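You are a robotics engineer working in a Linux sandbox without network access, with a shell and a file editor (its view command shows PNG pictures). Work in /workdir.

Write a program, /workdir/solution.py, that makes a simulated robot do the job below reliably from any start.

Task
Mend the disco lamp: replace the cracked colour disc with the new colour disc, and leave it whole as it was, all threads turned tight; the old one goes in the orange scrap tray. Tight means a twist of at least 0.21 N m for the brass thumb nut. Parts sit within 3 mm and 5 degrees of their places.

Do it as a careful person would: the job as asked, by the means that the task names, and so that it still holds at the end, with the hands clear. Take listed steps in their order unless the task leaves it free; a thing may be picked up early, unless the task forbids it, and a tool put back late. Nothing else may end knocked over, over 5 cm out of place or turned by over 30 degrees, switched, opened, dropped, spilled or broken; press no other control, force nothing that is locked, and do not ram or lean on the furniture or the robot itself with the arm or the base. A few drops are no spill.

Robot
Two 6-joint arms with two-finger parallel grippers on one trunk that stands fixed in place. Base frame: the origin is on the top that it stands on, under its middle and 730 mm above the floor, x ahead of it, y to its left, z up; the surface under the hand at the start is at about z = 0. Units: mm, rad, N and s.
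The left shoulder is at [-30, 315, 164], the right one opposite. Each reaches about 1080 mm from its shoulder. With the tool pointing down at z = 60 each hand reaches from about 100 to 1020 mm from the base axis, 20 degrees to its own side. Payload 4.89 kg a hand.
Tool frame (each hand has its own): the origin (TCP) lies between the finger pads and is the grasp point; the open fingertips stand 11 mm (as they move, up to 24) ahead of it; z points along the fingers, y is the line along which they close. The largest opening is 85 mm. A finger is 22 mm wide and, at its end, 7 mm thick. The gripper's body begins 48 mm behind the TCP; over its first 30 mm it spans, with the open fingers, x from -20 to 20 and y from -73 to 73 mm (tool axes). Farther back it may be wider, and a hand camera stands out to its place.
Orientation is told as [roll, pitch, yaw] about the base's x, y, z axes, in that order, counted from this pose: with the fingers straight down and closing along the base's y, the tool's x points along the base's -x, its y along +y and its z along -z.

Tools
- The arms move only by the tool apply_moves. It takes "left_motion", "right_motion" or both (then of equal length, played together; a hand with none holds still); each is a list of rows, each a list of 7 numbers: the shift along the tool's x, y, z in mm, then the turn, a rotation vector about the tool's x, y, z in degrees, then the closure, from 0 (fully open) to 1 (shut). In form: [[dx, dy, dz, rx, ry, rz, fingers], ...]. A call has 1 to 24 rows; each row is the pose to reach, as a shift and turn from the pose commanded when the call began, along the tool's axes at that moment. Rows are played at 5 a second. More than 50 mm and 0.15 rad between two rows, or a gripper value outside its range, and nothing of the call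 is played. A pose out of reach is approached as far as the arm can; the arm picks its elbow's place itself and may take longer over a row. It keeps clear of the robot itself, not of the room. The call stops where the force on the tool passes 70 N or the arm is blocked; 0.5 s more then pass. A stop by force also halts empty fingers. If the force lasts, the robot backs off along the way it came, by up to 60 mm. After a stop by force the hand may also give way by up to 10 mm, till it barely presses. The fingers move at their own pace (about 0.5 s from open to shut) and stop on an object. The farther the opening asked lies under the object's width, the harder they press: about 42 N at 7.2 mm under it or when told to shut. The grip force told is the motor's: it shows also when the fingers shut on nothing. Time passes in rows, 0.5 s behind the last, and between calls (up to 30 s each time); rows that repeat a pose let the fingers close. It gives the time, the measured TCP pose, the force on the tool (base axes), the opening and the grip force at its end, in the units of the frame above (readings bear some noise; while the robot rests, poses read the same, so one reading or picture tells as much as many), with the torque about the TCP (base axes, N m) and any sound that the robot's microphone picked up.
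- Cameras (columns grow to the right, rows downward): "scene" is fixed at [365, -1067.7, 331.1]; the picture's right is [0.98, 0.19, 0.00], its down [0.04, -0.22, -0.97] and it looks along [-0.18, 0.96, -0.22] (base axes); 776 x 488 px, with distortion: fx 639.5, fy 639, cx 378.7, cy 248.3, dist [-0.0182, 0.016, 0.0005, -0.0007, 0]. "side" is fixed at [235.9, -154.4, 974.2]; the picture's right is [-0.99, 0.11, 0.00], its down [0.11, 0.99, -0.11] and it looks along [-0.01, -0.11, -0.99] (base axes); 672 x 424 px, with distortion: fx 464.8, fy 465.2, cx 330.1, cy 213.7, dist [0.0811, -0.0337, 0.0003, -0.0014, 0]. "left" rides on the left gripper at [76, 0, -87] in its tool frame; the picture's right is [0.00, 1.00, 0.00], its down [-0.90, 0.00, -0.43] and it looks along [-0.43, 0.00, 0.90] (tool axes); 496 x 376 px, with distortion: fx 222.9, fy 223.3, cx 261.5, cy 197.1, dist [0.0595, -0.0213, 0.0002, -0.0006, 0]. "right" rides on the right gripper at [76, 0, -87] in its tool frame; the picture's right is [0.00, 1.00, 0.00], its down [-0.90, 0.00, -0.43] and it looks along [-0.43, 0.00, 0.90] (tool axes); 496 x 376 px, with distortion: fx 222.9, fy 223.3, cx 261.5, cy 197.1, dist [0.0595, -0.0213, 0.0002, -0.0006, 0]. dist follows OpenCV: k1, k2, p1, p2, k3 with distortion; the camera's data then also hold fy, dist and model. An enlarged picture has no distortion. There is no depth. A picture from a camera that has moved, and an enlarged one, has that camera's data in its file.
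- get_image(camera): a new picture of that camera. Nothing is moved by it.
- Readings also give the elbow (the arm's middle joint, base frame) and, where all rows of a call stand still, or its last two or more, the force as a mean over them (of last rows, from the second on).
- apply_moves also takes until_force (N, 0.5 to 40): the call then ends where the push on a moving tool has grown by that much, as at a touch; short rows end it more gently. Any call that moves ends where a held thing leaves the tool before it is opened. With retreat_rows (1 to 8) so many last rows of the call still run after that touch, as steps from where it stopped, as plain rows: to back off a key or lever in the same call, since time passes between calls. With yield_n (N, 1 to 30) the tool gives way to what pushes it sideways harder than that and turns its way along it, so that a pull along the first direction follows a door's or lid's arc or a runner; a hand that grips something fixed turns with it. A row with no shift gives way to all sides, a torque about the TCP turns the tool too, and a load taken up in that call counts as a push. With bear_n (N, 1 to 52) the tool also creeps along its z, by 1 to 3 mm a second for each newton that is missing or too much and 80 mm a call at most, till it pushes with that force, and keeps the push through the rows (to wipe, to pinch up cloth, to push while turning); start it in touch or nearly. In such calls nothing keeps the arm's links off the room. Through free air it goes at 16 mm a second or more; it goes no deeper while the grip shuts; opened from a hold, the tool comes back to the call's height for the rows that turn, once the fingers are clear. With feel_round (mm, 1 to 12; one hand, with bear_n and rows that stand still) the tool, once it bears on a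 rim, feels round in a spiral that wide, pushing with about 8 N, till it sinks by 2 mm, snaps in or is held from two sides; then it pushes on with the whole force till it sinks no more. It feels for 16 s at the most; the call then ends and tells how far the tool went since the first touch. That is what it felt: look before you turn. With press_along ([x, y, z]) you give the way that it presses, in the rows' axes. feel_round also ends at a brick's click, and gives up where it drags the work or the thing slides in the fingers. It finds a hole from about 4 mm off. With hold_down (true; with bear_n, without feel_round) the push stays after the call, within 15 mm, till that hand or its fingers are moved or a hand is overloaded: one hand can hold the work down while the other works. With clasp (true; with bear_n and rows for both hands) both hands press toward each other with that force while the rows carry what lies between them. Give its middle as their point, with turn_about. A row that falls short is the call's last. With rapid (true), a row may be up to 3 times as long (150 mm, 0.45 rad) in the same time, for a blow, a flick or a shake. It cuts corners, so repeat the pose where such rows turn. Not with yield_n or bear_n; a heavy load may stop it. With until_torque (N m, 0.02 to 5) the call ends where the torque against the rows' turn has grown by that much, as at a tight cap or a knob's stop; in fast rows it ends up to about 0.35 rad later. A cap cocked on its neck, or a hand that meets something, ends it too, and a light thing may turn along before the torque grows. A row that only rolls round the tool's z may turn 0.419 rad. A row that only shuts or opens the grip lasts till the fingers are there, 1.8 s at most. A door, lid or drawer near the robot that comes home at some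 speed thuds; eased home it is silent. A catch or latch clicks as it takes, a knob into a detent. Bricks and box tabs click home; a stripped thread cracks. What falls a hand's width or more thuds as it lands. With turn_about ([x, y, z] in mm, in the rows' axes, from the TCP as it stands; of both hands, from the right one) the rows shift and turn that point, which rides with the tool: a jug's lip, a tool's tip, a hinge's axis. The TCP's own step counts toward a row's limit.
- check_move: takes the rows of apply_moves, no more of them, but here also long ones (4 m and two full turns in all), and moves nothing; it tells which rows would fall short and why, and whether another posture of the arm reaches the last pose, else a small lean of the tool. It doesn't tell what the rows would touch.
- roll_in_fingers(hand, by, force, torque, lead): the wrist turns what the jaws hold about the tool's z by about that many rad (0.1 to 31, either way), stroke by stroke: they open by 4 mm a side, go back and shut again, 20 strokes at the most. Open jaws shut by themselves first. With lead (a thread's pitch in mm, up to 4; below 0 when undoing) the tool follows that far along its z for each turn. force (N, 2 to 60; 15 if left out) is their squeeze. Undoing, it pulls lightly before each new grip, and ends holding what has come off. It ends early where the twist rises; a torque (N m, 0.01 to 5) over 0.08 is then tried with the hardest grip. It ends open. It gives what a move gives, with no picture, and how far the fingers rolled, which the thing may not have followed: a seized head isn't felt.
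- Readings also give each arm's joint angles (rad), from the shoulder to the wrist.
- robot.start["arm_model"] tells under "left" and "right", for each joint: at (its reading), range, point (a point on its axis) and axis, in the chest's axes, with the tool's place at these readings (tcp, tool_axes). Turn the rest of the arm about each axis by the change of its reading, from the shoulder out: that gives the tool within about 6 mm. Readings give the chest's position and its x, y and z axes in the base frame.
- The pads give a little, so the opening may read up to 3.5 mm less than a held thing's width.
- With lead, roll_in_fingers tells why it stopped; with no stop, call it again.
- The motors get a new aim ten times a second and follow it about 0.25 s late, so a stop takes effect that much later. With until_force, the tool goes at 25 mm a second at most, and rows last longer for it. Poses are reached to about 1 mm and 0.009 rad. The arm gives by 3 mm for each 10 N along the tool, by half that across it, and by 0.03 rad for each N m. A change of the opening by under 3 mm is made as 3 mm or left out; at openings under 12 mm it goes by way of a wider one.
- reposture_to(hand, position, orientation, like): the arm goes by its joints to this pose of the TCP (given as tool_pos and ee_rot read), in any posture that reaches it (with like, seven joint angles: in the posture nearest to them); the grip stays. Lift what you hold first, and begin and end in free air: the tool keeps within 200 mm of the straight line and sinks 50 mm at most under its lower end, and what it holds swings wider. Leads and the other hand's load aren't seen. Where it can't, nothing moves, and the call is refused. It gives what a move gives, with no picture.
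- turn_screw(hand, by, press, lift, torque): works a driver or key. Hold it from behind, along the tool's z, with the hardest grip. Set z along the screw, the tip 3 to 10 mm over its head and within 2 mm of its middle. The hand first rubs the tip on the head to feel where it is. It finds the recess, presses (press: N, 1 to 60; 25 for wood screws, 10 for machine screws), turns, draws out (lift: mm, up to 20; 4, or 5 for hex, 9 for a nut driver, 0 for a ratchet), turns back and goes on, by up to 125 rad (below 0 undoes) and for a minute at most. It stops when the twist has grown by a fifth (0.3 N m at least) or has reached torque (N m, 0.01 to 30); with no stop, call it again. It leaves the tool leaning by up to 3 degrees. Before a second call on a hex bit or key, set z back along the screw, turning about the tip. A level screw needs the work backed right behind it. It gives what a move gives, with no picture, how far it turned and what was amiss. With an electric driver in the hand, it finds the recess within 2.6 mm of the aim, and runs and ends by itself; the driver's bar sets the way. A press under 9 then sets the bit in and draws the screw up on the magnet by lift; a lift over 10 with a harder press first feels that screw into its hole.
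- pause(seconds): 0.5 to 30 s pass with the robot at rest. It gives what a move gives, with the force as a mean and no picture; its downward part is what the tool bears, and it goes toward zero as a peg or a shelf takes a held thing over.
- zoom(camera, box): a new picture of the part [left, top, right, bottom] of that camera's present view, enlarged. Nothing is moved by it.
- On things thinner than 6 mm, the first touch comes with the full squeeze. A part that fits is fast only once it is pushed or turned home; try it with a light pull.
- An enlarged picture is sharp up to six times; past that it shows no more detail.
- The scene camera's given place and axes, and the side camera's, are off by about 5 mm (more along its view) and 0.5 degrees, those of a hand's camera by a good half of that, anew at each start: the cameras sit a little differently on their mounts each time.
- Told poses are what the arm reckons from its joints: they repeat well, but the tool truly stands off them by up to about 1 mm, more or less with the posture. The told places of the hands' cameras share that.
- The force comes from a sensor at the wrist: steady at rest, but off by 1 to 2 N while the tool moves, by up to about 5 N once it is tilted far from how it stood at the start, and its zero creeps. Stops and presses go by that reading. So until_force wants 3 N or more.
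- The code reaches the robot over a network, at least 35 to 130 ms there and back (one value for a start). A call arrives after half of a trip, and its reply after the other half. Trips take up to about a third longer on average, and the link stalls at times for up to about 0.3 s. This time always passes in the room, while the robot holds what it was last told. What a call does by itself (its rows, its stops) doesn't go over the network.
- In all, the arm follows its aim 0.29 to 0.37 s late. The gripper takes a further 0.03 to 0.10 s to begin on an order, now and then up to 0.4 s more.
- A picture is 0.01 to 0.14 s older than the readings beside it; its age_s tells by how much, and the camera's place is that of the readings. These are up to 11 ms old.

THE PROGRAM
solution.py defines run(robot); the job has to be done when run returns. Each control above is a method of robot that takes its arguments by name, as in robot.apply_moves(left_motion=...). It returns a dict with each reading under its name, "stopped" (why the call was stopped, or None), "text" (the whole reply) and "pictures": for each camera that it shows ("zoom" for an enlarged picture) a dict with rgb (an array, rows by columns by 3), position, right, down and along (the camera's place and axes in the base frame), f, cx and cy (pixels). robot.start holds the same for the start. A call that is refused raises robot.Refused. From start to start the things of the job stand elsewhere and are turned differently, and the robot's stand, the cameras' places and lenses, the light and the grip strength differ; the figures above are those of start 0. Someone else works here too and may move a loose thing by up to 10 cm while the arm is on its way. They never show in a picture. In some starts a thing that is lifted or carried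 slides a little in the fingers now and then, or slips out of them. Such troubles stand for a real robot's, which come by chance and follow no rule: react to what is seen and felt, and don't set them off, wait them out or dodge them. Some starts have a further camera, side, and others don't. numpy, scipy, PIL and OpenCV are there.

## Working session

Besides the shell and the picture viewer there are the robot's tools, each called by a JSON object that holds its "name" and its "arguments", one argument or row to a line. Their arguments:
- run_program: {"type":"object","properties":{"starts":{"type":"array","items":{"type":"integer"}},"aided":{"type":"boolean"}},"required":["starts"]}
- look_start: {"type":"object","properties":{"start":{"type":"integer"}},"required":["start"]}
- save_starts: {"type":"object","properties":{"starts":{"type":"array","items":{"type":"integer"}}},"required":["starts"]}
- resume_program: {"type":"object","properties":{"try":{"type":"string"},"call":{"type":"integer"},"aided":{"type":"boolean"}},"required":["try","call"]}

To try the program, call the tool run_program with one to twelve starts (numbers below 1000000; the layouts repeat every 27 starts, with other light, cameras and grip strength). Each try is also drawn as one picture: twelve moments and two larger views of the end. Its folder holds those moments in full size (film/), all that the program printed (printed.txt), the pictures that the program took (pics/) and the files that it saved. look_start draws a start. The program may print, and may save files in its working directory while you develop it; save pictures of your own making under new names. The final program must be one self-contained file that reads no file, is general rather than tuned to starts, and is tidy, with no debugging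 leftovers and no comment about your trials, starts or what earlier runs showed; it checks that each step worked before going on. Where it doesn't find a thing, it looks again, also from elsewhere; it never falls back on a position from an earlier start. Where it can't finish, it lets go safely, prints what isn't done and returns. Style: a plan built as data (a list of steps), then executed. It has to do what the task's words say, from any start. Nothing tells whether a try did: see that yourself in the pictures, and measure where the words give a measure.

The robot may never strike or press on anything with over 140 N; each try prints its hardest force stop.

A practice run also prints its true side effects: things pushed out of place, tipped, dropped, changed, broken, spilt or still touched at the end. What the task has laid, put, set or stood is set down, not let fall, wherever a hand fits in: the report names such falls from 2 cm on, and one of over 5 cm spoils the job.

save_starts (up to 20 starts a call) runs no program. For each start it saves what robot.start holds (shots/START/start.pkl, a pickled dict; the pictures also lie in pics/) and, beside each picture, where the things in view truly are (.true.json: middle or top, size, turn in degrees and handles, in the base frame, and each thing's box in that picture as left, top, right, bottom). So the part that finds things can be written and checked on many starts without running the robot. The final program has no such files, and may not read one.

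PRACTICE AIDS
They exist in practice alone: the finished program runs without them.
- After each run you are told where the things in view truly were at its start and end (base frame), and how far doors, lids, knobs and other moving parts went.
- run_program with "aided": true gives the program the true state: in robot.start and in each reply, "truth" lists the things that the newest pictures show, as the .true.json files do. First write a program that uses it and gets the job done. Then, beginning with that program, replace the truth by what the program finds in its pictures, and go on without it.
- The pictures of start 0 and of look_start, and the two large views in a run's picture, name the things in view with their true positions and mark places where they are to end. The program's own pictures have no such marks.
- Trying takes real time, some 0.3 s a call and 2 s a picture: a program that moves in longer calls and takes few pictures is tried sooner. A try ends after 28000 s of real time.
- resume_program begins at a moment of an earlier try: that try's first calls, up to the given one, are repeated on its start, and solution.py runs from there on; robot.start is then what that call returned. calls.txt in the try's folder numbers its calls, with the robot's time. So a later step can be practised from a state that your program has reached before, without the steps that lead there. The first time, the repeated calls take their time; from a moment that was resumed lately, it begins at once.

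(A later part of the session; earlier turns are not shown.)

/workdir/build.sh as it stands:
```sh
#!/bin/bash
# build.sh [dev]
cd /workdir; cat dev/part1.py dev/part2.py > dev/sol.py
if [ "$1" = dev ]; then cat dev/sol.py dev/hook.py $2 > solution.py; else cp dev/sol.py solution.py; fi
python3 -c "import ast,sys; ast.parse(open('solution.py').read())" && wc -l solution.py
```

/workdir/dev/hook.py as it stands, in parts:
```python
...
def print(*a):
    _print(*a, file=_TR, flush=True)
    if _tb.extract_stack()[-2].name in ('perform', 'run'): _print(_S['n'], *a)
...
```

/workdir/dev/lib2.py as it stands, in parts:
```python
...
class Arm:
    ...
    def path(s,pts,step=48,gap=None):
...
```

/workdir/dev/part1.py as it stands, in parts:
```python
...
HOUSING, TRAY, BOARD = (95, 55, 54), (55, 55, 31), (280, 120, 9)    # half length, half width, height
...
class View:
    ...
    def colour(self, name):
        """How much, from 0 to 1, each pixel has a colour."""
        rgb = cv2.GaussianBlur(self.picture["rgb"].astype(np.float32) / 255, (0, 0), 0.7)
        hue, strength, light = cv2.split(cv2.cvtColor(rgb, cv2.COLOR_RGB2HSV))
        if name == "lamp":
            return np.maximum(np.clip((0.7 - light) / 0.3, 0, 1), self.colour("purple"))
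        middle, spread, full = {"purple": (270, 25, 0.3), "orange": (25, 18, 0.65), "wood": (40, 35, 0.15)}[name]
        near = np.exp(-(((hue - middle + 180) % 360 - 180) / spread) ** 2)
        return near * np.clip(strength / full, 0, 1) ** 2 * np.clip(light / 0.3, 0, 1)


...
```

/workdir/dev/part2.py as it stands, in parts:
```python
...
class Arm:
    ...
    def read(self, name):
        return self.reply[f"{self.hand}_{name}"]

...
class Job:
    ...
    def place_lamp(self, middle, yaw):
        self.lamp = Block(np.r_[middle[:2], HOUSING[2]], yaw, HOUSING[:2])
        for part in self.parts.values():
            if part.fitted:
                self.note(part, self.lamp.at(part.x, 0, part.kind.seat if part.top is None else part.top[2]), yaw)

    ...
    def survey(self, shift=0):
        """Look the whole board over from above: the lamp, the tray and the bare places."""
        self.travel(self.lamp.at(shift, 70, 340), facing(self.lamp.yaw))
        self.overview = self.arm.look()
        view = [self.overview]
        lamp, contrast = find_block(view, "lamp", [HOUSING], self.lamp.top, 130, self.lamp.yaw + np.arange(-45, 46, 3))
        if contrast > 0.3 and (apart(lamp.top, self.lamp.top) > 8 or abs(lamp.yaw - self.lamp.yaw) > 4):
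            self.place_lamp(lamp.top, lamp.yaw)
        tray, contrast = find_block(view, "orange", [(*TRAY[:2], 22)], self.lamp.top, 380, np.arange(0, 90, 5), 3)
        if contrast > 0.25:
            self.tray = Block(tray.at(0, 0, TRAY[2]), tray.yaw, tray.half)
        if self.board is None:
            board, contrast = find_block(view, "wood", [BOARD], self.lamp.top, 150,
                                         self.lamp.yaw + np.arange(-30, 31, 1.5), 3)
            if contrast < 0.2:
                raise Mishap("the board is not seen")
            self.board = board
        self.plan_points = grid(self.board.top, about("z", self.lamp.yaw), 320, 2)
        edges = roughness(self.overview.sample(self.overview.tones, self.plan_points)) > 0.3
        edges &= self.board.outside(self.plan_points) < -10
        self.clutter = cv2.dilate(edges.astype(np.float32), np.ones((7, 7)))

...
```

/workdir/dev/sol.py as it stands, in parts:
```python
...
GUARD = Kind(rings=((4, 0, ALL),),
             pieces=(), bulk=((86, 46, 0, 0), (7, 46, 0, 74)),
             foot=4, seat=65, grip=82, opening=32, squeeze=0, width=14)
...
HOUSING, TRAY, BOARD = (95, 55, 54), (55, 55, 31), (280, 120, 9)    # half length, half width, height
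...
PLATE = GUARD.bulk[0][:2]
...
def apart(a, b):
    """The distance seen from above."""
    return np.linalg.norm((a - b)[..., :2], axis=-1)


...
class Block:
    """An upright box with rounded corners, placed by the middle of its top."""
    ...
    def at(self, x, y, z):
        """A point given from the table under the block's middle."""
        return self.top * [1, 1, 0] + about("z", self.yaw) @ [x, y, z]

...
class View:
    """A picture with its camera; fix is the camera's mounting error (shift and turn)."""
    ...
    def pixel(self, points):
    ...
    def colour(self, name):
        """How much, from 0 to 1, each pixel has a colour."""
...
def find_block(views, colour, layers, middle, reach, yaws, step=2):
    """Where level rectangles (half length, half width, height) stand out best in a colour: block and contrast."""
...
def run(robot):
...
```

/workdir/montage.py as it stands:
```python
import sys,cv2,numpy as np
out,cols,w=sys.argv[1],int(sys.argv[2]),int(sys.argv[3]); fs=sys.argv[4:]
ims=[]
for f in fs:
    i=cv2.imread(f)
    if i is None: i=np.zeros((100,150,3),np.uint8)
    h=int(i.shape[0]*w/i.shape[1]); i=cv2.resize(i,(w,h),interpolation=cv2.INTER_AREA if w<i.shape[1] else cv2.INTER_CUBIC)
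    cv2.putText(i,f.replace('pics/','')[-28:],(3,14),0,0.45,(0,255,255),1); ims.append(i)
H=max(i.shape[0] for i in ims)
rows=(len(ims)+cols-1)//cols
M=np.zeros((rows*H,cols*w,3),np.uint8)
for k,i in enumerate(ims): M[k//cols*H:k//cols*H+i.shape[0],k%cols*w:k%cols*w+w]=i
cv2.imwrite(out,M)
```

View /tmp/m26.png

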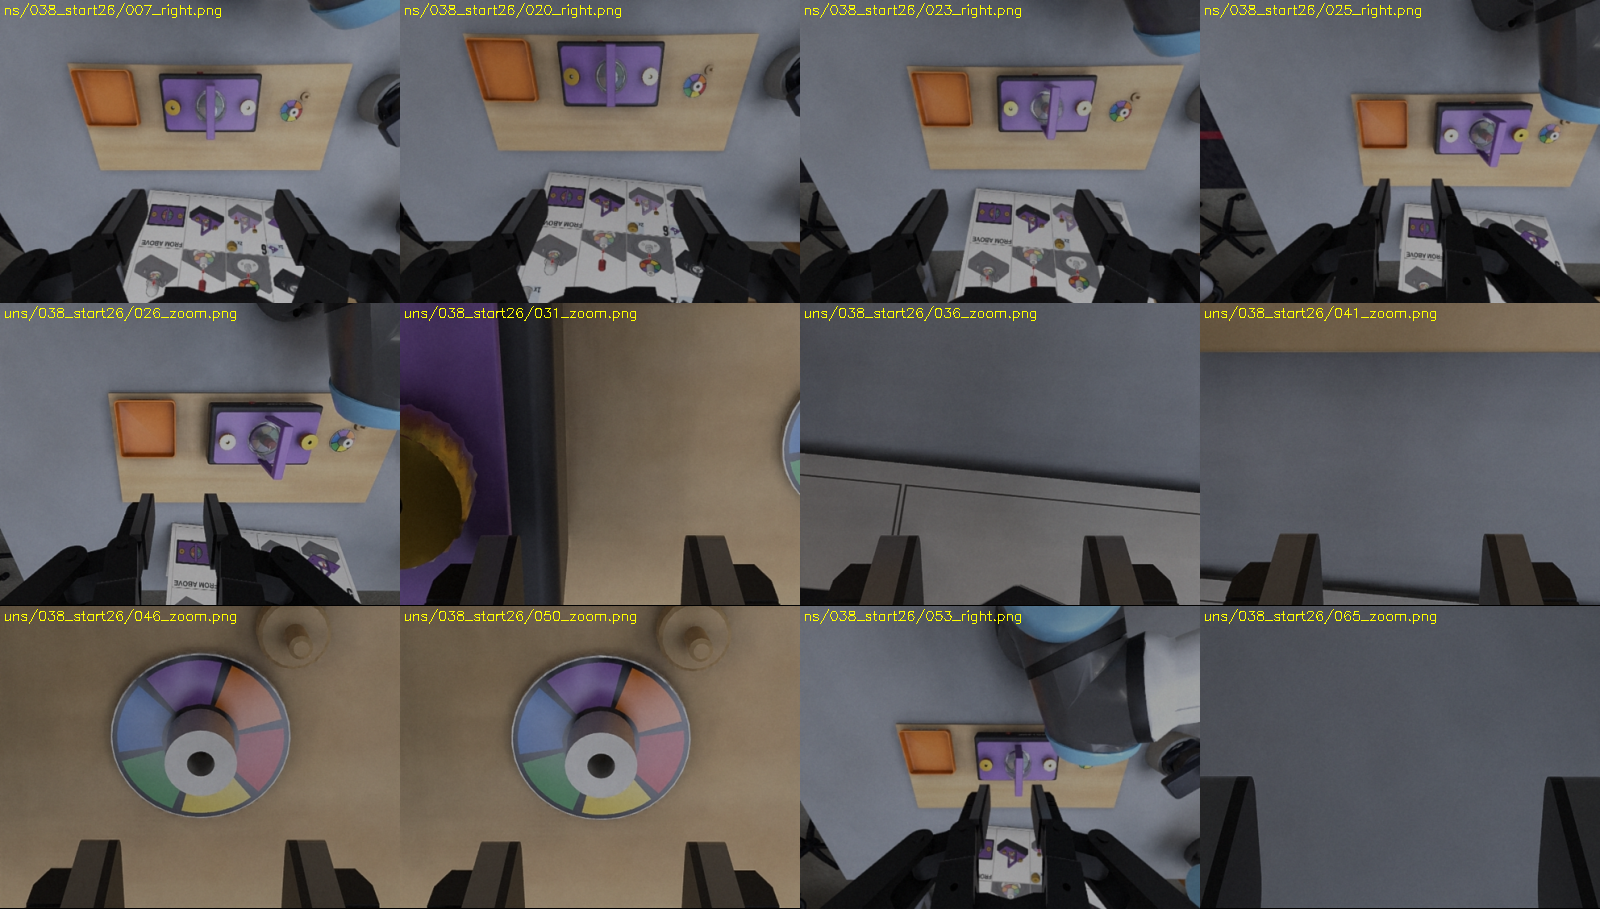

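```bash
cd /workdir && cat > dev/t30.py <<'E'
import sys,json,glob; sys.path.insert(0,'dev')
from sol import *
from PIL import Image
def load(f):
    p=json.load(open(f[:-4]+'.json')); p['rgb']=np.array(Image.open(f).convert('RGB'))
    for k in ('position','right','down','along'): p[k]=np.array(p[k])
    return p
if __name__=='__main__':
    top,yaw=np.array([262,-262,54.]),-45
    for n in ('020','023','025','053'):
        v=View(load(f'runs/038_start26/pics/{n}_right.png'))
        b,c=find_block([v],'lamp',[HOUSING],top,130,yaw+np.arange(-45,46,3))
        t,ct=find_block([v],'lamp',[HOUSING],np.array([262,-262,54.]),4,-45+np.arange(-3,4,3))
        print(n,v.place,'best',b.top,b.yaw,round(c,2),'at truth',round(ct,2))
        if n=='020': Image.fromarray(np.hstack([v.picture['rgb'],np.dstack([np.uint8(v.colour('lamp')*255)]*3),np.dstack([np.uint8(v.colour('wood')*255)]*3)])).save('/tmp/lampcol.png')
        if c>0.3 and (apart(b.top,top)>8 or abs(b.yaw-yaw)>4): top,yaw=b.top,b.yaw
E
python3 dev/t30.py; ls runs | wc -l; ls runs/038_start25/pics | grep -c "_left.png"; ls shots | wc -l
```

```text
020 [ 255.8 -264.8  426.8] best [ 272. -348.   54.] -45 0.38 at truth 0.12
023 [ 266.2 -351.4  426.8] best [ 292. -442.   54.] -45 0.4 at truth 0.15
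025 [ 286.2 -445.3  426.1] best [ 290. -514.   54.] -45 0.35 at truth 0.2
053 [ 156.7 -388.4  427.9] best [ 172. -472.   54.] -45 0.36 at truth 0.14
135
28
17
```

View /tmp/lampcol.png

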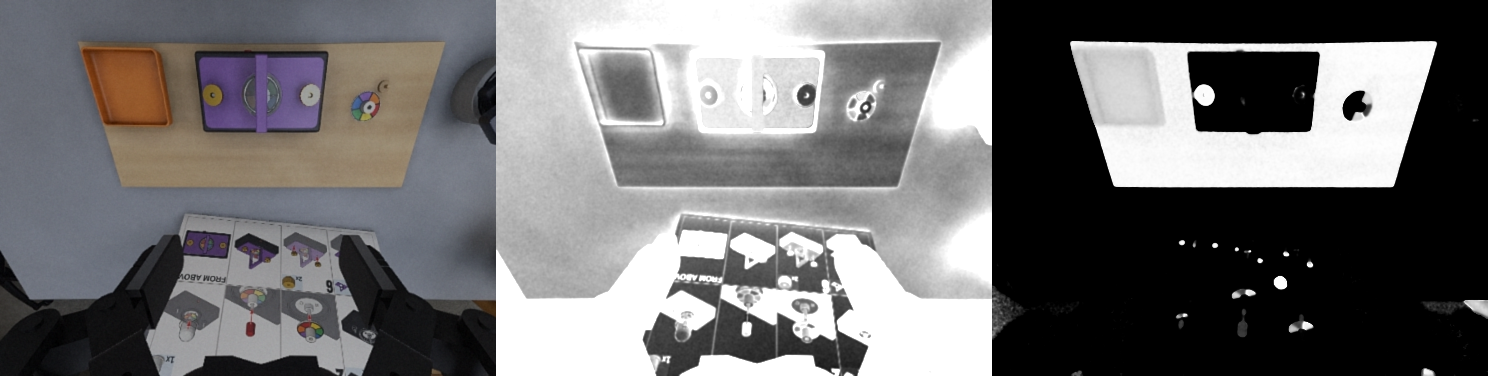

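```bash
cd /workdir && cat > dev/t31.py <<'E'
import sys,json,glob,re,pickle; sys.path.insert(0,'dev')
from t30 import *
from multiprocessing import Pool
A,B=(np.array([262,-262,54.]),-45),(np.array([250,80,54.]),-90)
def files():
    out=[]
    for d in sorted(glob.glob('runs/022_*')+glob.glob('runs/035_*')+glob.glob('runs/038_*')):
        if d.endswith('start85'): continue
        L=[]
        for f in sorted(glob.glob(d+'/pics/*_left.json')+glob.glob(d+'/pics/*_right.json')):
            p=json.load(open(f))
            if 420<p['position'][2]<432 and not f.split('/')[-1].startswith('000'): L.append(f[:-5]+'.png')
        out+=L[::2]
    return out
class V(View):
    def colour(s,name):
        if name=='hole': return -View.colour(s,'wood')
        if name=='rel':
            wood=View.colour(s,'wood'); light=cv2.GaussianBlur(s.picture['rgb'].max(2).astype(np.float32),(0,0),0.7)
            L=np.average(light,weights=wood)
            return np.maximum(np.clip((0.75-light/L)/0.3,0,1),View.colour(s,'purple')).astype(np.float32)
        if name=='both': return s.colour('rel')*0.5+s.colour('hole')*0.5
        return View.colour(s,name)
def one(f):
    v=V(load(f)); top,yaw=A if f.endswith('right.png') else B; r={}
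    for name in ('lamp','hole','rel','both'):
        b,c=find_block([v],name,[HOUSING],top,130,yaw+np.arange(-45,46,9),3)
        t,ct=find_block([v],name,[HOUSING],top,6,yaw+np.arange(-3,4,3),3)
        r[name]=(apart(b.top,top),b.yaw-yaw,c,ct)
    w=View.colour(v,'wood'); r['L']=np.average(v.picture['rgb'].max(2),weights=w)
    return f,r
if __name__=='__main__':
    F=files(); print(len(F))
    with Pool(2) as Q: R=Q.map(one,F)
    pickle.dump(R,open('/tmp/t31.pkl','wb'))
    for name in ('lamp','hole','rel','both'):
        X=np.array([r[name] for f,r in R]); bad=(X[:,0]>8)|(abs(X[:,1])>4)
        print(name,'wrong',bad.sum(),'true contrast pct',np.percentile(X[:,3],[0,2,10,50,100]).round(2))
        for (f,r),b in zip(R,bad):
            if b: print('   ',f,np.round(r[name],2),round(r['L']))
    runs={}
    for f,r in R: runs.setdefault(f.split('/')[1],[]).append(r['L'])
    print({k[4:]:round(np.median(v)) for k,v in runs.items()})
E
time python3 dev/t31.py 2>&1 | cut -c1-700 | head -90
```

```text
360
lamp wrong 2 true contrast pct [0.12 0.45 0.55 0.65 0.86]
    runs/038_start26/pics/020_right.png [87.82  0.    0.38  0.12] 133
    runs/038_start26/pics/025_right.png [159.03   0.     0.35   0.2 ] 137
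hole wrong 18 true contrast pct [0.55 0.57 0.64 0.73 0.86]
    runs/022_start84/pics/514_right.png [8.49 0.   0.74 0.74] 206
    runs/022_start84/pics/525_right.png [8.49 0.   0.74 0.74] 199
    runs/022_start89/pics/020_left.png [9.49 0.   0.71 0.64] 225
    runs/022_start89/pics/025_left.png [9.49 0.   0.71 0.64] 210
    runs/022_start89/pics/108_left.png [9.49 0.   0.75 0.68] 210
    runs/022_start89/pics/178_left.png [12.    0.    0.55  0.55] 204
    runs/022_start89/pics/219_left.png [12.    0.    0.55  0.56] 193
    runs/022_start89/pics/242_left.png [12.    0.    0.57  0.55] 219
    runs/022_start89/pics/314_left.png [12.    0.    0.57  0.56] 214
    runs/022_start89/pics/362_left.png [9.   0.   0.78 0.71] 205
    runs/022_start89/pics/437_left.png [12.37  0.    0.78  0.66] 208
    runs/022_start89/pics/525_left.png [12.37  0.    0.74  0.61] 202
    runs/022_start89/pics/537_left.png [12.37  0.    0.73  0.6 ] 197
    runs/022_start91/pics/020_left.png [9.   0.   0.72 0.68] 235
    runs/022_start91/pics/025_left.png [9.   0.   0.7  0.69] 215
    runs/022_start91/pics/104_left.png [9.   0.   0.75 0.73] 220
    runs/022_start91/pics/563_left.png [8.49 0.   0.69 0.69] 226
    runs/038_start22/pics/489_left.png [8.49 0.   0.73 0.73] 207
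rel wrong 5 true contrast pct [0.51 0.55 0.6  0.69 0.9 ]
    runs/022_start89/pics/525_left.png [9.49 0.   0.67 0.67] 202
    runs/038_start24/pics/020_right.png [8.49 0.   0.72 0.72] 207
    runs/038_start24/pics/025_right.png [8.49 0.   0.74 0.74] 199
    runs/038_start24/pics/089_right.png [8.49 0.   0.78 0.78] 195
    runs/038_start26/pics/025_right.png [9.49 0.   0.52 0.51] 137
both wrong 10 true contrast pct [0.54 0.57 0.63 0.71 0.84]
    runs/022_start89/pics/020_left.png [9.49 0.   0.66 0.65] 225
    runs/022_start89/pics/025_left.png [9.49 0.   0.66 0.65] 210
    runs/022_start89/pics/108_left.png [9.   0.   0.72 0.69] 210
    runs/022_start89/pics/242_left.png [9.   0.   0.54 0.55] 219
    runs/022_start89/pics/362_left.png [9.   0.   0.76 0.73] 205
    runs/022_start89/pics/437_left.png [9.   0.   0.72 0.68] 208
    runs/022_start89/pics/525_left.png [9.49 0.   0.68 0.64] 202
    runs/022_start89/pics/537_left.png [9.49 0.   0.68 0.64] 197
    runs/022_start91/pics/552_left.png [8.49 0.   0.7  0.7 ] 223
    runs/022_start91/pics/563_left.png [8.49 0.   0.68 0.68] 226
{'start81': 170, 'start82': 218, 'start83': 199, 'start84': 195, 'start86': 219, 'start87': 195, 'start88': 206, 'start89': 208, 'start90': 193, 'start91': 222, 'start92': 201, 'start108': 212, 'start109': 213, 'start110': 201, 'start111': 196, 'start112': 161, 'start113': 198, 'start115': 219, 'start93': 216, 'start94': 200, 'start95': 206, 'start96': 222, 'start97': 209, 'start17': 222, 'start18': 205, 'start19': 214, 'start20': 213, 'start21': 225, 'start22': 209, 'start23': 198, 'start24': 195, 'start25': 211, 'start26': 135}
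real	1m22.440s
user	2m20.165s
sys	0m20.165s
```

```bash
cd /workdir && cp dev/part1.py dev/part1_v6.py && cp dev/part2.py dev/part2_v6.py && python3 - <<'E'
p='dev/part1.py'; s=open(p).read()
old='''            return np.maximum(np.clip((0.7 - light) / 0.3, 0, 1), self.colour("purple"))
'''
new='''            shade = light / np.average(light, weights=self.colour("wood") + 1e-6)
            return np.maximum(np.clip((0.75 - shade) / 0.3, 0, 1), self.colour("purple"))
'''
assert s.count(old)==1; s=s.replace(old,new)
old='''        """How much, from 0 to 1, each pixel has a colour."""
'''
new='''        """How much, from 0 to 1, each pixel has a colour; the lamp's is purple, or far darker than the board."""
'''
assert s.count(old)==1; s=s.replace(old,new)
open(p,'w').write(s)
p='dev/part2.py'; s=open(p).read()
old='''        lamp, contrast = find_block(view, "lamp", [HOUSING], self.lamp.top, 130, self.lamp.yaw + np.arange(-45, 46, 3))
        if contrast > 0.3 and (apart(lamp.top, self.lamp.top) > 8 or abs(lamp.yaw - self.lamp.yaw) > 4):
            self.place_lamp(lamp.top, lamp.yaw)
'''
new='''        lamp, contrast = find_block(view, "lamp", [HOUSING], self.lamp.top, 130, self.lamp.yaw + np.arange(-45, 46, 3))
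        _, unmoved = find_block(view, "lamp", [HOUSING], self.lamp.top, 4, [self.lamp.yaw])
        if contrast > max(unmoved + 0.12, 0.45):
            self.place_lamp(lamp.top, lamp.yaw)
'''
assert s.count(old)==1; s=s.replace(old,new)
open(p,'w').write(s)
E
./build.sh; awk 'length>120' solution.py
cat > dev/t32.py <<'E'
import sys; sys.path.insert(0,'dev')
from t31 import *
def one(a):
    f,gain,seed=a; p=load(f); rng=np.random.default_rng(seed)
    p['rgb']=np.uint8(np.clip(p['rgb']*gain*(1+(gain!=1)*rng.uniform(-.06,.06,3))+(gain!=1)*rng.normal(0,3,p['rgb'].shape),0,255))
    v=View(p); top,yaw=A if f.endswith('right.png') else B
    b,c=find_block([v],'lamp',[HOUSING],top,130,yaw+np.arange(-45,46,3))
    _,k=find_block([v],'lamp',[HOUSING],top,4,[yaw])
    d=rng.uniform(0,6.3); r=rng.uniform(10,100); off=top+r*np.array([np.cos(d),np.sin(d),0])
    _,k2=find_block([v],'lamp',[HOUSING],off,4,[yaw])
    t,ct=find_block([v],'orange',[(*TRAY[:2],22)],top,380,np.arange(0,90,5),3)
    bo,cb=find_block([v],'wood',[BOARD],top,150,yaw+np.arange(-30,31,3),3)
    T=np.array([407,-414,0.]) if f.endswith('right.png') else np.array([245,-130,0.])
    Bo=np.array([297,-226,0.]) if f.endswith('right.png') else np.array([300,80,0.])
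    return c,k,apart(b.top,top),r,c-k2,ct,apart(t.top,T),cb,apart(bo.top,Bo)
if __name__=='__main__':
    F=[f for f in files() if not('start26' in f and '020' not in f)]
    with Pool(2) as Q:
        for gain,sub in ((1,F[::2]+[F[-1]]),(0.55,F[1::6]),(1.2,F[3::6])):
            X=np.array(Q.map(one,[(f,gain,i) for i,f in enumerate(sub)]))
            print('gain',gain,len(X),'false moves',int((X[:,0]>np.maximum(X[:,1]+.12,.45)).sum()),'max margin',(X[:,0]-X[:,1]).max().round(3),'min contrast',X[:,0].min().round(2),'max off',X[:,2].max().round(1))
            print('   missed true moves',X[(X[:,4]<=.12)|(X[:,0]<.45),3].round(),'tray min',X[:,5].min().round(2),'off',X[:,6].max().round(),'board min',X[:,7].min().round(2),'off',X[:,8].max().round(),flush=True)
E
time python3 dev/t32.py
```

```text
1247 solution.py
gain 1 181 false moves 0 max margin 0.049 min contrast 0.54 max off 8.2
   missed true moves [11. 14. 11. 13. 13.] tray min 0.56 off 13.0 board min 0.59 off 9.0
gain 0.55 60 false moves 0 max margin 0.038 min contrast 0.44 max off 7.2
   missed true moves [20. 14. 30.] tray min 0.54 off 9.0 board min 0.47 off 9.0
gain 1.2 60 false moves 0 max margin 0.047 min contrast 0.37 max off 8.9
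   missed true moves [54. 14. 11. 20. 92. 56. 32. 90.] tray min 0.41 off 9.0 board min 0.25 off 9.0
real	2m52.743s
user	5m4.091s
sys	0m17.132s
```

{"name": "save_starts", "arguments": {
  "starts": [500,501,502,503,504,505,506,507,508,509,510,511,512,513,514,515,516,517,518,519]
}}

```text
shots/500: start.pkl, pics/000_scene.true.json, pics/000_right.true.json, pics/000_left.true.json, pics/000_side.true.json
shots/501: start.pkl, pics/000_scene.true.json, pics/000_right.true.json, pics/000_left.true.json, pics/000_side.true.json
shots/502: start.pkl, pics/000_scene.true.json, pics/000_right.true.json, pics/000_left.true.json, pics/000_side.true.json
shots/503: start.pkl, pics/000_scene.true.json, pics/000_right.true.json, pics/000_left.true.json, pics/000_side.true.json
shots/504: start.pkl, pics/000_scene.true.json, pics/000_right.true.json, pics/000_left.true.json, pics/000_side.true.json
shots/505: start.pkl, pics/000_scene.true.json, pics/000_right.true.json, pics/000_left.true.json, pics/000_side.true.json
shots/506: start.pkl, pics/000_scene.true.json, pics/000_right.true.json, pics/000_left.true.json, pics/000_side.true.json
shots/507: start.pkl, pics/000_scene.true.json, pics/000_right.true.json, pics/000_left.true.json, pics/000_side.true.json
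shots/508: start.pkl, pics/000_scene.true.json, pics/000_right.true.json, pics/000_left.true.json, pics/000_side.true.json
shots/509: start.pkl, pics/000_scene.true.json, pics/000_right.true.json, pics/000_left.true.json, pics/000_side.true.json
shots/510: start.pkl, pics/000_scene.true.json, pics/000_right.true.json, pics/000_left.true.json, pics/000_side.true.json
shots/511: start.pkl, pics/000_scene.true.json, pics/000_right.true.json, pics/000_left.true.json, pics/000_side.true.json
shots/512: start.pkl, pics/000_scene.true.json, pics/000_right.true.json, pics/000_left.true.json, pics/000_side.true.json
shots/513: start.pkl, pics/000_scene.true.json, pics/000_right.true.json, pics/000_left.true.json, pics/000_side.true.json
shots/514: start.pkl, pics/000_scene.true.json, pics/000_right.true.json, pics/000_left.true.json, pics/000_side.true.json
shots/515: start.pkl, pics/000_scene.true.json, pics/000_right.true.json, pics/000_left.true.json, pics/000_side.true.json
shots/516: start.pkl, pics/000_scene.true.json, pics/000_right.true.json, pics/000_left.true.json, pics/000_side.true.json
shots/517: start.pkl, pics/000_scene.true.json, pics/000_right.true.json, pics/000_left.true.json, pics/000_side.true.json
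shots/518: start.pkl, pics/000_scene.true.json, pics/000_right.true.json, pics/000_left.true.json, pics/000_side.true.json
shots/519: start.pkl, pics/000_scene.true.json, pics/000_right.true.json, pics/000_left.true.json, pics/000_side.true.json
```

{"name": "save_starts", "arguments": {
  "starts": [520,521,522,523,524,525,526,527,528,529,530,531,532,533,534,535,536,537,538,539]
}}

```text
shots/520: start.pkl, pics/000_scene.true.json, pics/000_right.true.json, pics/000_left.true.json, pics/000_side.true.json
shots/521: start.pkl, pics/000_scene.true.json, pics/000_right.true.json, pics/000_left.true.json, pics/000_side.true.json
shots/522: start.pkl, pics/000_scene.true.json, pics/000_right.true.json, pics/000_left.true.json, pics/000_side.true.json
shots/523: start.pkl, pics/000_scene.true.json, pics/000_right.true.json, pics/000_left.true.json, pics/000_side.true.json
shots/524: start.pkl, pics/000_scene.true.json, pics/000_right.true.json, pics/000_left.true.json, pics/000_side.true.json
shots/525: start.pkl, pics/000_scene.true.json, pics/000_right.true.json, pics/000_left.true.json, pics/000_side.true.json
shots/526: start.pkl, pics/000_scene.true.json, pics/000_right.true.json, pics/000_left.true.json, pics/000_side.true.json
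shots/527: start.pkl, pics/000_scene.true.json, pics/000_right.true.json, pics/000_left.true.json, pics/000_side.true.json
shots/528: start.pkl, pics/000_scene.true.json, pics/000_right.true.json, pics/000_left.true.json, pics/000_side.true.json
shots/529: start.pkl, pics/000_scene.true.json, pics/000_right.true.json, pics/000_left.true.json, pics/000_side.true.json
shots/530: start.pkl, pics/000_scene.true.json, pics/000_right.true.json, pics/000_left.true.json, pics/000_side.true.json
shots/531: start.pkl, pics/000_scene.true.json, pics/000_right.true.json, pics/000_left.true.json, pics/000_side.true.json
shots/532: start.pkl, pics/000_scene.true.json, pics/000_right.true.json, pics/000_left.true.json, pics/000_side.true.json
shots/533: start.pkl, pics/000_scene.true.json, pics/000_right.true.json, pics/000_left.true.json, pics/000_side.true.json
shots/534: start.pkl, pics/000_scene.true.json, pics/000_right.true.json, pics/000_left.true.json, pics/000_side.true.json
shots/535: start.pkl, pics/000_scene.true.json, pics/000_right.true.json, pics/000_left.true.json, pics/000_side.true.json
shots/536: start.pkl, pics/000_scene.true.json, pics/000_right.true.json, pics/000_left.true.json, pics/000_side.true.json
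shots/537: start.pkl, pics/000_scene.true.json, pics/000_right.true.json, pics/000_left.true.json, pics/000_side.true.json
shots/538: start.pkl, pics/000_scene.true.json, pics/000_right.true.json, pics/000_left.true.json, pics/000_side.true.json
shots/539: start.pkl, pics/000_scene.true.json, pics/000_right.true.json, pics/000_left.true.json, pics/000_side.true.json
```

{"name": "save_starts", "arguments": {
  "starts": [540,541,542,543,544,545,546,547,548,549,550,551,552,553,554,555,556,557,558,559]
}}

```text
shots/540: start.pkl, pics/000_scene.true.json, pics/000_right.true.json, pics/000_left.true.json, pics/000_side.true.json
shots/541: start.pkl, pics/000_scene.true.json, pics/000_right.true.json, pics/000_left.true.json, pics/000_side.true.json
shots/542: start.pkl, pics/000_scene.true.json, pics/000_right.true.json, pics/000_left.true.json, pics/000_side.true.json
shots/543: start.pkl, pics/000_scene.true.json, pics/000_right.true.json, pics/000_left.true.json, pics/000_side.true.json
shots/544: start.pkl, pics/000_scene.true.json, pics/000_right.true.json, pics/000_left.true.json, pics/000_side.true.json
shots/545: start.pkl, pics/000_scene.true.json, pics/000_right.true.json, pics/000_left.true.json, pics/000_side.true.json
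shots/546: start.pkl, pics/000_scene.true.json, pics/000_right.true.json, pics/000_left.true.json, pics/000_side.true.json
shots/547: start.pkl, pics/000_scene.true.json, pics/000_right.true.json, pics/000_left.true.json, pics/000_side.true.json
shots/548: start.pkl, pics/000_scene.true.json, pics/000_right.true.json, pics/000_left.true.json, pics/000_side.true.json
shots/549: start.pkl, pics/000_scene.true.json, pics/000_right.true.json, pics/000_left.true.json, pics/000_side.true.json
shots/550: start.pkl, pics/000_scene.true.json, pics/000_right.true.json, pics/000_left.true.json, pics/000_side.true.json
shots/551: start.pkl, pics/000_scene.true.json, pics/000_right.true.json, pics/000_left.true.json, pics/000_side.true.json
shots/552: start.pkl, pics/000_scene.true.json, pics/000_right.true.json, pics/000_left.true.json, pics/000_side.true.json
shots/553: start.pkl, pics/000_scene.true.json, pics/000_right.true.json, pics/000_left.true.json, pics/000_side.true.json
shots/554: start.pkl, pics/000_scene.true.json, pics/000_right.true.json, pics/000_left.true.json, pics/000_side.true.json
shots/555: start.pkl, pics/000_scene.true.json, pics/000_right.true.json, pics/000_left.true.json, pics/000_side.true.json
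shots/556: start.pkl, pics/000_scene.true.json, pics/000_right.true.json, pics/000_left.true.json, pics/000_side.true.json
shots/557: start.pkl, pics/000_scene.true.json, pics/000_right.true.json, pics/000_left.true.json, pics/000_side.true.json
shots/558: start.pkl, pics/000_scene.true.json, pics/000_right.true.json, pics/000_left.true.json, pics/000_side.true.json
shots/559: start.pkl, pics/000_scene.true.json, pics/000_right.true.json, pics/000_left.true.json, pics/000_side.true.json
```

```bash
cd /workdir && cat > dev/t33.py <<'E'
import sys,glob,json,pickle; sys.path.insert(0,'dev')
from sol import *
from multiprocessing import Pool
from PIL import Image
def one(n):
    s=pickle.load(open(f'shots/{n}/start.pkl','rb'))
    T=[]
    for f in glob.glob(f'shots/{n}/pics/*.true.json'):
        j=json.load(open(f)); T+= j if isinstance(j,list) else j.get('things',[])
    g=next(t for t in T if 'guard' in t['name']); top=np.array(g['middle'],float); yaw=g.get('turn',g.get('turned'))
    pics=[p for k,p in s['pictures'].items() if k not in('left','right')]
    b,c=find_block([View(p) for p in pics],'purple',[(*PLATE,GUARD.seat),(7,46,135)],np.array([450,0,0]),600,np.arange(-180,0,10),5)
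    hand='right' if top[1]<-100 else 'left'; yaw=-45 if hand=='right' else -90
    v=View(s['pictures'][hand]); L=Block(top,yaw,(1,1))
    P=np.array([[L.at(x,y,9) for x in range(-260,261,10)] for y in range(80,151,10)])
    px=v.pixel(P).reshape(-1,2); ok=(px[:,0]>5)&(px[:,0]<490)&(px[:,1]>5)&(px[:,1]<215)
    rgb=v.picture['rgb']; ij=px[ok].round().astype(int)
    if ok.sum()<8: col=np.zeros(3); noise=0
    else:
        col=np.median(rgb[ij[:,1],ij[:,0]],0); f=rgb.astype(np.float32); hp=f-cv2.GaussianBlur(f,(0,0),1.5); noise=1.48*np.median(abs(hp[ij[:,1],ij[:,0]]))
    h,sat,l=cv2.cvtColor(np.float32([[col/255]]),cv2.COLOR_RGB2HSV)[0,0]
    gr=rgb.astype(np.float32).mean(2); G=lambda s:np.percentile(np.hypot(*np.gradient(cv2.GaussianBlur(gr,(0,0),s))),99.5)
    return n,hand,len(pics),c,apart(b.top,top),int(ok.sum()),h,sat,l*255,noise,G(0.5)/G(2.5)
if __name__=='__main__':
    N=sorted(int(d.split('/')[1]) for d in glob.glob('shots/*'))
    with Pool(2) as Q: R=Q.map(one,N)
    pickle.dump(R,open('/tmp/t33.pkl','wb'))
    names='n hand cams contrast off npx hue sat light noise sharp'.split()
    for i in (3,4,6,7,8,9,10):
        S=sorted([r for r in R if r[5]>=8 or i<5],key=lambda r:r[i]); print(names[i],'low',[(r[0],round(float(r[i]),2)) for r in S[:5]],'med',round(float(S[len(S)//2][i]),2),'high',[(r[0],round(float(r[i]),2)) for r in S[-5:]])
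    print('unseen',[r[0] for r in R if r[5]<8], 'one cam',sum(r[2]==1 for r in R))
E
head -c 600 shots/500/pics/000_scene.true.json; echo; time python3 dev/t33.py
```

```text
{"time_s": 0.0, "things": [{"name": "new colour disc", "centre": [215.0, -78.0, 18.0], "size": [48.0, 48.0, 18.0], "yaw": 46.0, "tilt": 0, "foot_top_z": [9.0, 27.0], "box": [386, 244, 410, 262]}, {"name": "prism dome", "centre": [262.0, -262.0, 85.0], "size": [72.0, 72.0, 62.0], "yaw": -45.0, "tilt": 0, "foot_top_z": [54.0, 116.0], "box": [368, 245, 410, 291]}, {"name": "purple dome guard", "centre": [262.0, -262.0, 100.0], "size": [172.0, 92.0, 78.0], "yaw": -45.0, "tilt": 0, "foot_top_z": [61.0, 139.0], "box": [337, 225, 447, 318]}, {"name": "red spindle cap", "centre": [262.0, -262.0, 89.0]multiprocessing.pool.RemoteTraceback: 
"""
Traceback (most recent call last):
  File "/workdir/dev/t33.py", line 10, in one
    g=next(t for t in T if 'guard' in t['name']); top=np.array(g['middle'],float); yaw=g.get('turn',g.get('turned'))
                                                               ~^^^^^^^^^^
KeyError: 'middle'
"""

The above exception was the direct cause of the following exception:

Traceback (most recent call last):
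  File "/workdir/dev/t33.py", line 26, in <module>
    with Pool(2) as Q: R=Q.map(one,N)
                         ~~~~~^^^^^^^
KeyError: 'middle'

real	0m0.907s
user	0m0.796s
sys	0m0.153s
```

```bash
cd /workdir && sed -i "s/g\['middle'\]/g['centre']/" dev/t33.py && time python3 dev/t33.py
```

```text
contrast low [(529, 0.45), (9, 0.47), (513, 0.49), (517, 0.5), (526, 0.51)] med 0.77 high [(500, 0.95), (520, 0.97), (10, 0.97), (539, 0.99), (501, 1.03)]
off low [(7, 0.0), (521, 0.0), (530, 0.0), (544, 0.0), (550, 0.0)] med 7.07 high [(14, 38.12), (9, 38.83), (538, 42.72), (518, 48.66), (526, 65.52)]
hue low [(540, 27.8), (551, 29.23), (545, 29.57), (559, 29.61), (504, 30.77)] med 36.0 high [(535, 46.55), (502, 48.24), (519, 56.17), (12, 58.38), (544, 60.0)]
sat low [(544, 0.14), (12, 0.15), (519, 0.18), (542, 0.19), (7, 0.2)] med 0.26 high [(545, 0.3), (559, 0.32), (540, 0.33), (551, 0.34), (557, 0.35)]
light low [(10, 159.0), (536, 204.0), (506, 211.0), (532, 212.0), (514, 213.0)] med 240.0 high [(522, 255.0), (535, 255.0), (539, 255.0), (544, 255.0), (556, 255.0)]
noise low [(519, 0.69), (544, 0.74), (504, 0.78), (518, 0.78), (548, 0.85)] med 1.31 high [(551, 2.21), (2, 2.23), (512, 2.37), (0, 2.64), (554, 2.65)]
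sharp low [(527, 1.89), (6, 1.97), (505, 1.97), (540, 1.99), (504, 2.02)] med 2.55 high [(2, 3.29), (521, 3.32), (8, 3.37), (535, 3.72), (15, 3.75)]
unseen [4, 501] one cam 0
real	0m17.151s
user	0m29.796s
sys	0m2.979s
```

```bash
cd /workdir && python3 - <<'E'
import pickle,subprocess
R={r[0]:r for r in pickle.load(open('/tmp/t33.pkl','rb'))}
fs=[f'shots/{n}/pics/000_{R[n][1]}.png' for n in (544,519,535,12,542,527,505,540,554,512,557,10)]
subprocess.run(['python3','montage.py','/tmp/ext.png','4','400',*fs])
E
```

```text
(no output)
```

View /tmp/ext.png

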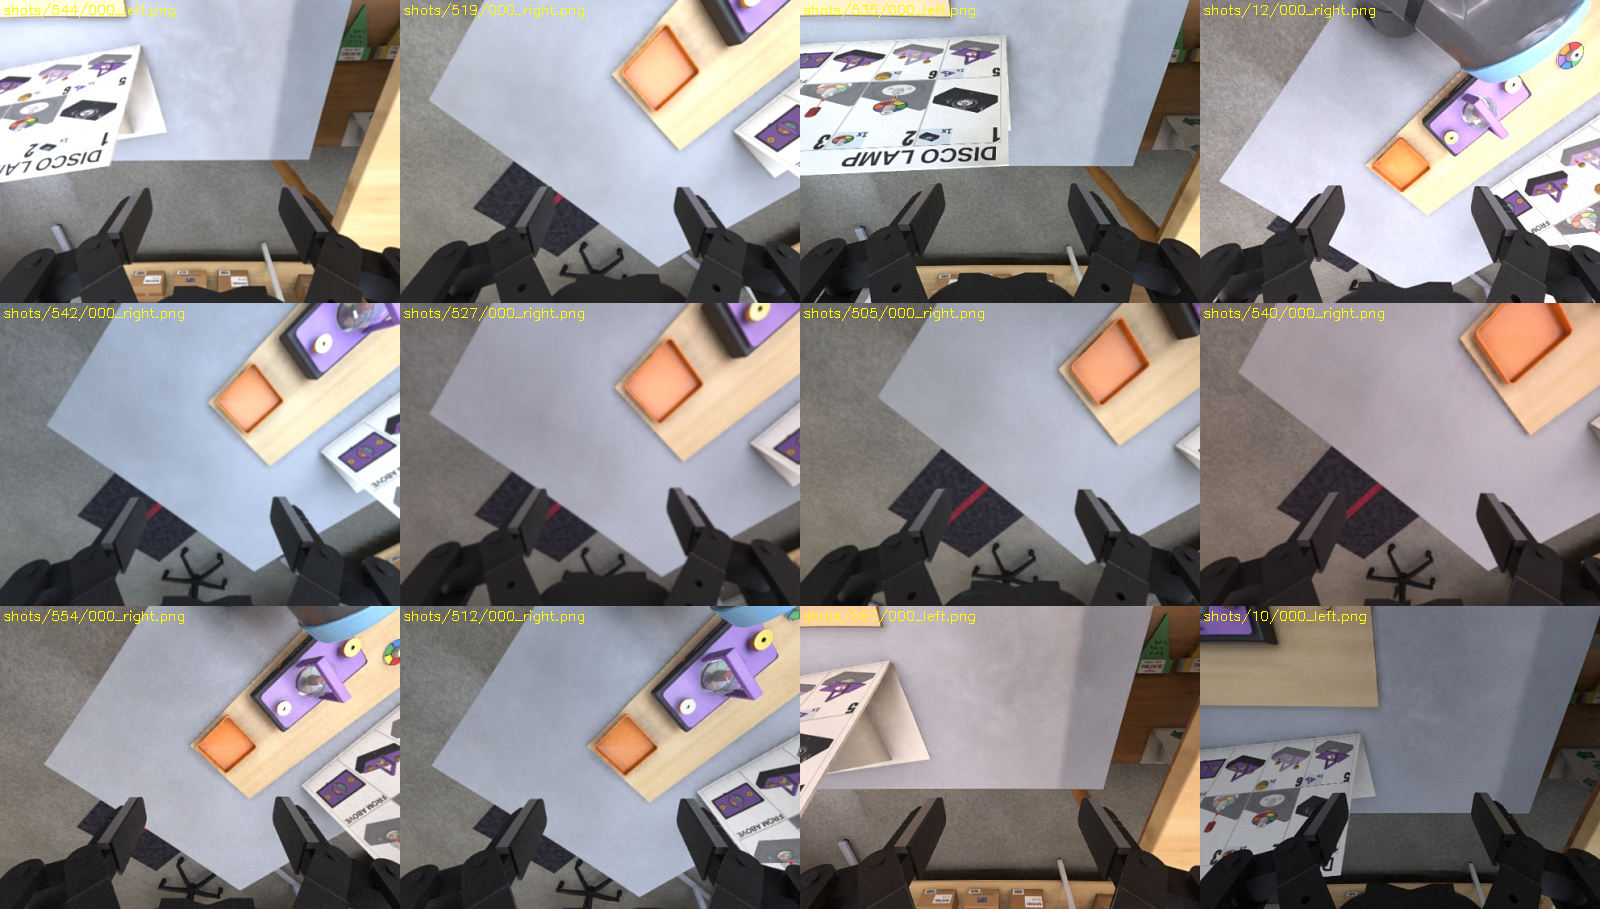

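```bash
cd /workdir && ./build.sh dev && cat dev/hook.py
```

```text
1312 solution.py


# ---- development hook ----
import pickle as _pk, time as _tm, traceback as _tb
np.set_printoptions(precision=2, suppress=True, linewidth=200)
_TR = open('trace.txt', 'w'); _print = print
def print(*a):
    _print(*a, file=_TR, flush=True)
    if _tb.extract_stack()[-2].name in ('perform', 'run'): _print(_S['n'], *a)
_LOG = []; _S = dict(n=0, job=None, t=0, truth=None)
class _Proxy:
    def __init__(s, r): s.__dict__.update(_r=r, start=r.start, Refused=r.Refused)
    def __getattr__(s, k):
        def f(**kw):
            _S['n'] += 1
            j = _S['job']; r = _S['inject'](s._r, j, kw) if k == 'apply_moves' and _S.get('inject') else getattr(s._r, k)(**kw)
            if r.get('truth'): _S['truth'] = r['truth']
            if r.get('truth') and k == 'get_image': _S['wide'] = r['truth']
            who = '/'.join([x.name for x in _tb.extract_stack()[:-1] if hasattr(Job, x.name) and x.name not in ('perform', 'move')][-3:])
            if k == 'apply_moves':
                h = 'left' if 'left_motion' in kw else 'right'; _S['t'] = r['t']
                ex = [l[:70] for l in r['text'].split('\n') if l.startswith(('stopped', 'heard')) or 'out of reach' in l]
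                print(_S['n'], f"{r['t']:.0f}s", who, np.array(r[h + '_tool_pos']), np.degrees(r[h + '_ee_rot']).round(0), 'F', np.array(r[h + '_contact_force']), 'T', r[h + '_wrist_torque'][2], 'w', r[h + '_width'], *ex)
            elif k in ('zoom', 'get_image'):
                a = j.arm if j else None
                _LOG.append(dict(tag=who, n=_S['n'], pic=list(r['pictures'].values())[0], truth=r.get('truth'), p=a and a.pose()[0], R=a and a.pose()[1], fix=a and a.fix.copy()))
            elif k == 'check_move' and 'every row' not in r['text']: print(_S['n'], 'check', r['text'][:150])
            return r
        return f
def _true(p):
    ts = [t for t in _S['truth'] or [] if 'centre' in t and 'foot_top_z' in t and not any(w in t['name'] for w in ('board', 'leaflet', 'housing'))]
    if not ts: return ''
    t = min(ts, key=lambda t: np.linalg.norm(np.r_[t['centre'][:2], t['foot_top_z'][1]] - p))
    return f"[true {t['name']} {t['centre'][:2]} z{t['foot_top_z']} tilt {t['tilt']}]"
_fr = find_rings
def find_rings(view, rings, guesses, *a, **k):
    f = _fr(view, rings, guesses, *a, **k)
    print('    ', _S['n'], f'rings{rings[0][0]}x{len(guesses)}', f.top, 'd', f.top - guesses[len(guesses) // 2][0], 'ax', np.degrees(f.axis[:2]).round(1), f'q{f.share:.2f}', _true(f.top) if len(guesses) == 1 else '')
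    return f
_ff = find_fallen
def find_fallen(views, kind, ground):
    t0 = _tm.process_time(); f = _ff(views, kind, ground); pieces = kind.pieces
    m = f'fallen r{pieces[0][0]} views {len(views)} at {ground} -> {f.top} tilt {angle(f.axis, UP):.0f} head {heading(f.axis):.0f} q{f.share:.2f} {_tm.process_time() - t0:.0f}s {_true(ground + 15 * UP)}'
    print('    ', _S['n'], m); _print('   ', _S['n'], m)
    _LOG.append(dict(tag='FALLEN', n=_S['n'], pic=views[0].picture, truth=_S['truth'], ground=ground, fit=tuple(f), r=pieces[0][0], nv=len(views), fix=_S['job'].arm.fix.copy()))
    return f
_cd = Job.candidates
def _candidates(s, part, *a):
    r = _cd(s, part, *a)
    key = part.name.split()[-1] if 'disc' not in part.name else part.name.split()[0]
    m = f"candidates {part.name} {[[t.round().tolist() for t in q] for q in r]} true {[(t['centre'], t.get('tilt')) for t in _S.get('wide') or [] if key in t['name'] and 'goal' not in t['name']]}"
    print('    ', _S['n'], m); _print('   ', _S['n'], m); return r
Job.candidates = _candidates
_fb = find_block
def find_block(views, colour, *a, **k):
    b, c = _fb(views, colour, *a, **k); print('    ', _S['n'], 'block', colour, b.top, round(float(b.yaw), 1), f'c{c:.2f}'); return b, c
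_pf = Job.perform
def _perform(s, *step):
    _S['job'] = s; print('==', *step, 'call', _S['n'], 'fix', s.arm and s.arm.fix * [1, 1, 1, 57, 57, 57], 'lamp', s.lamp and (s.lamp.top[:2], round(float(s.lamp.yaw), 2)))
    return _pf(s, *step)
Job.perform = _perform
_run = run
def run(robot):
    try: _run(_Proxy(robot))
    finally: _pk.dump(_LOG, open('log.pkl', 'wb'))
```

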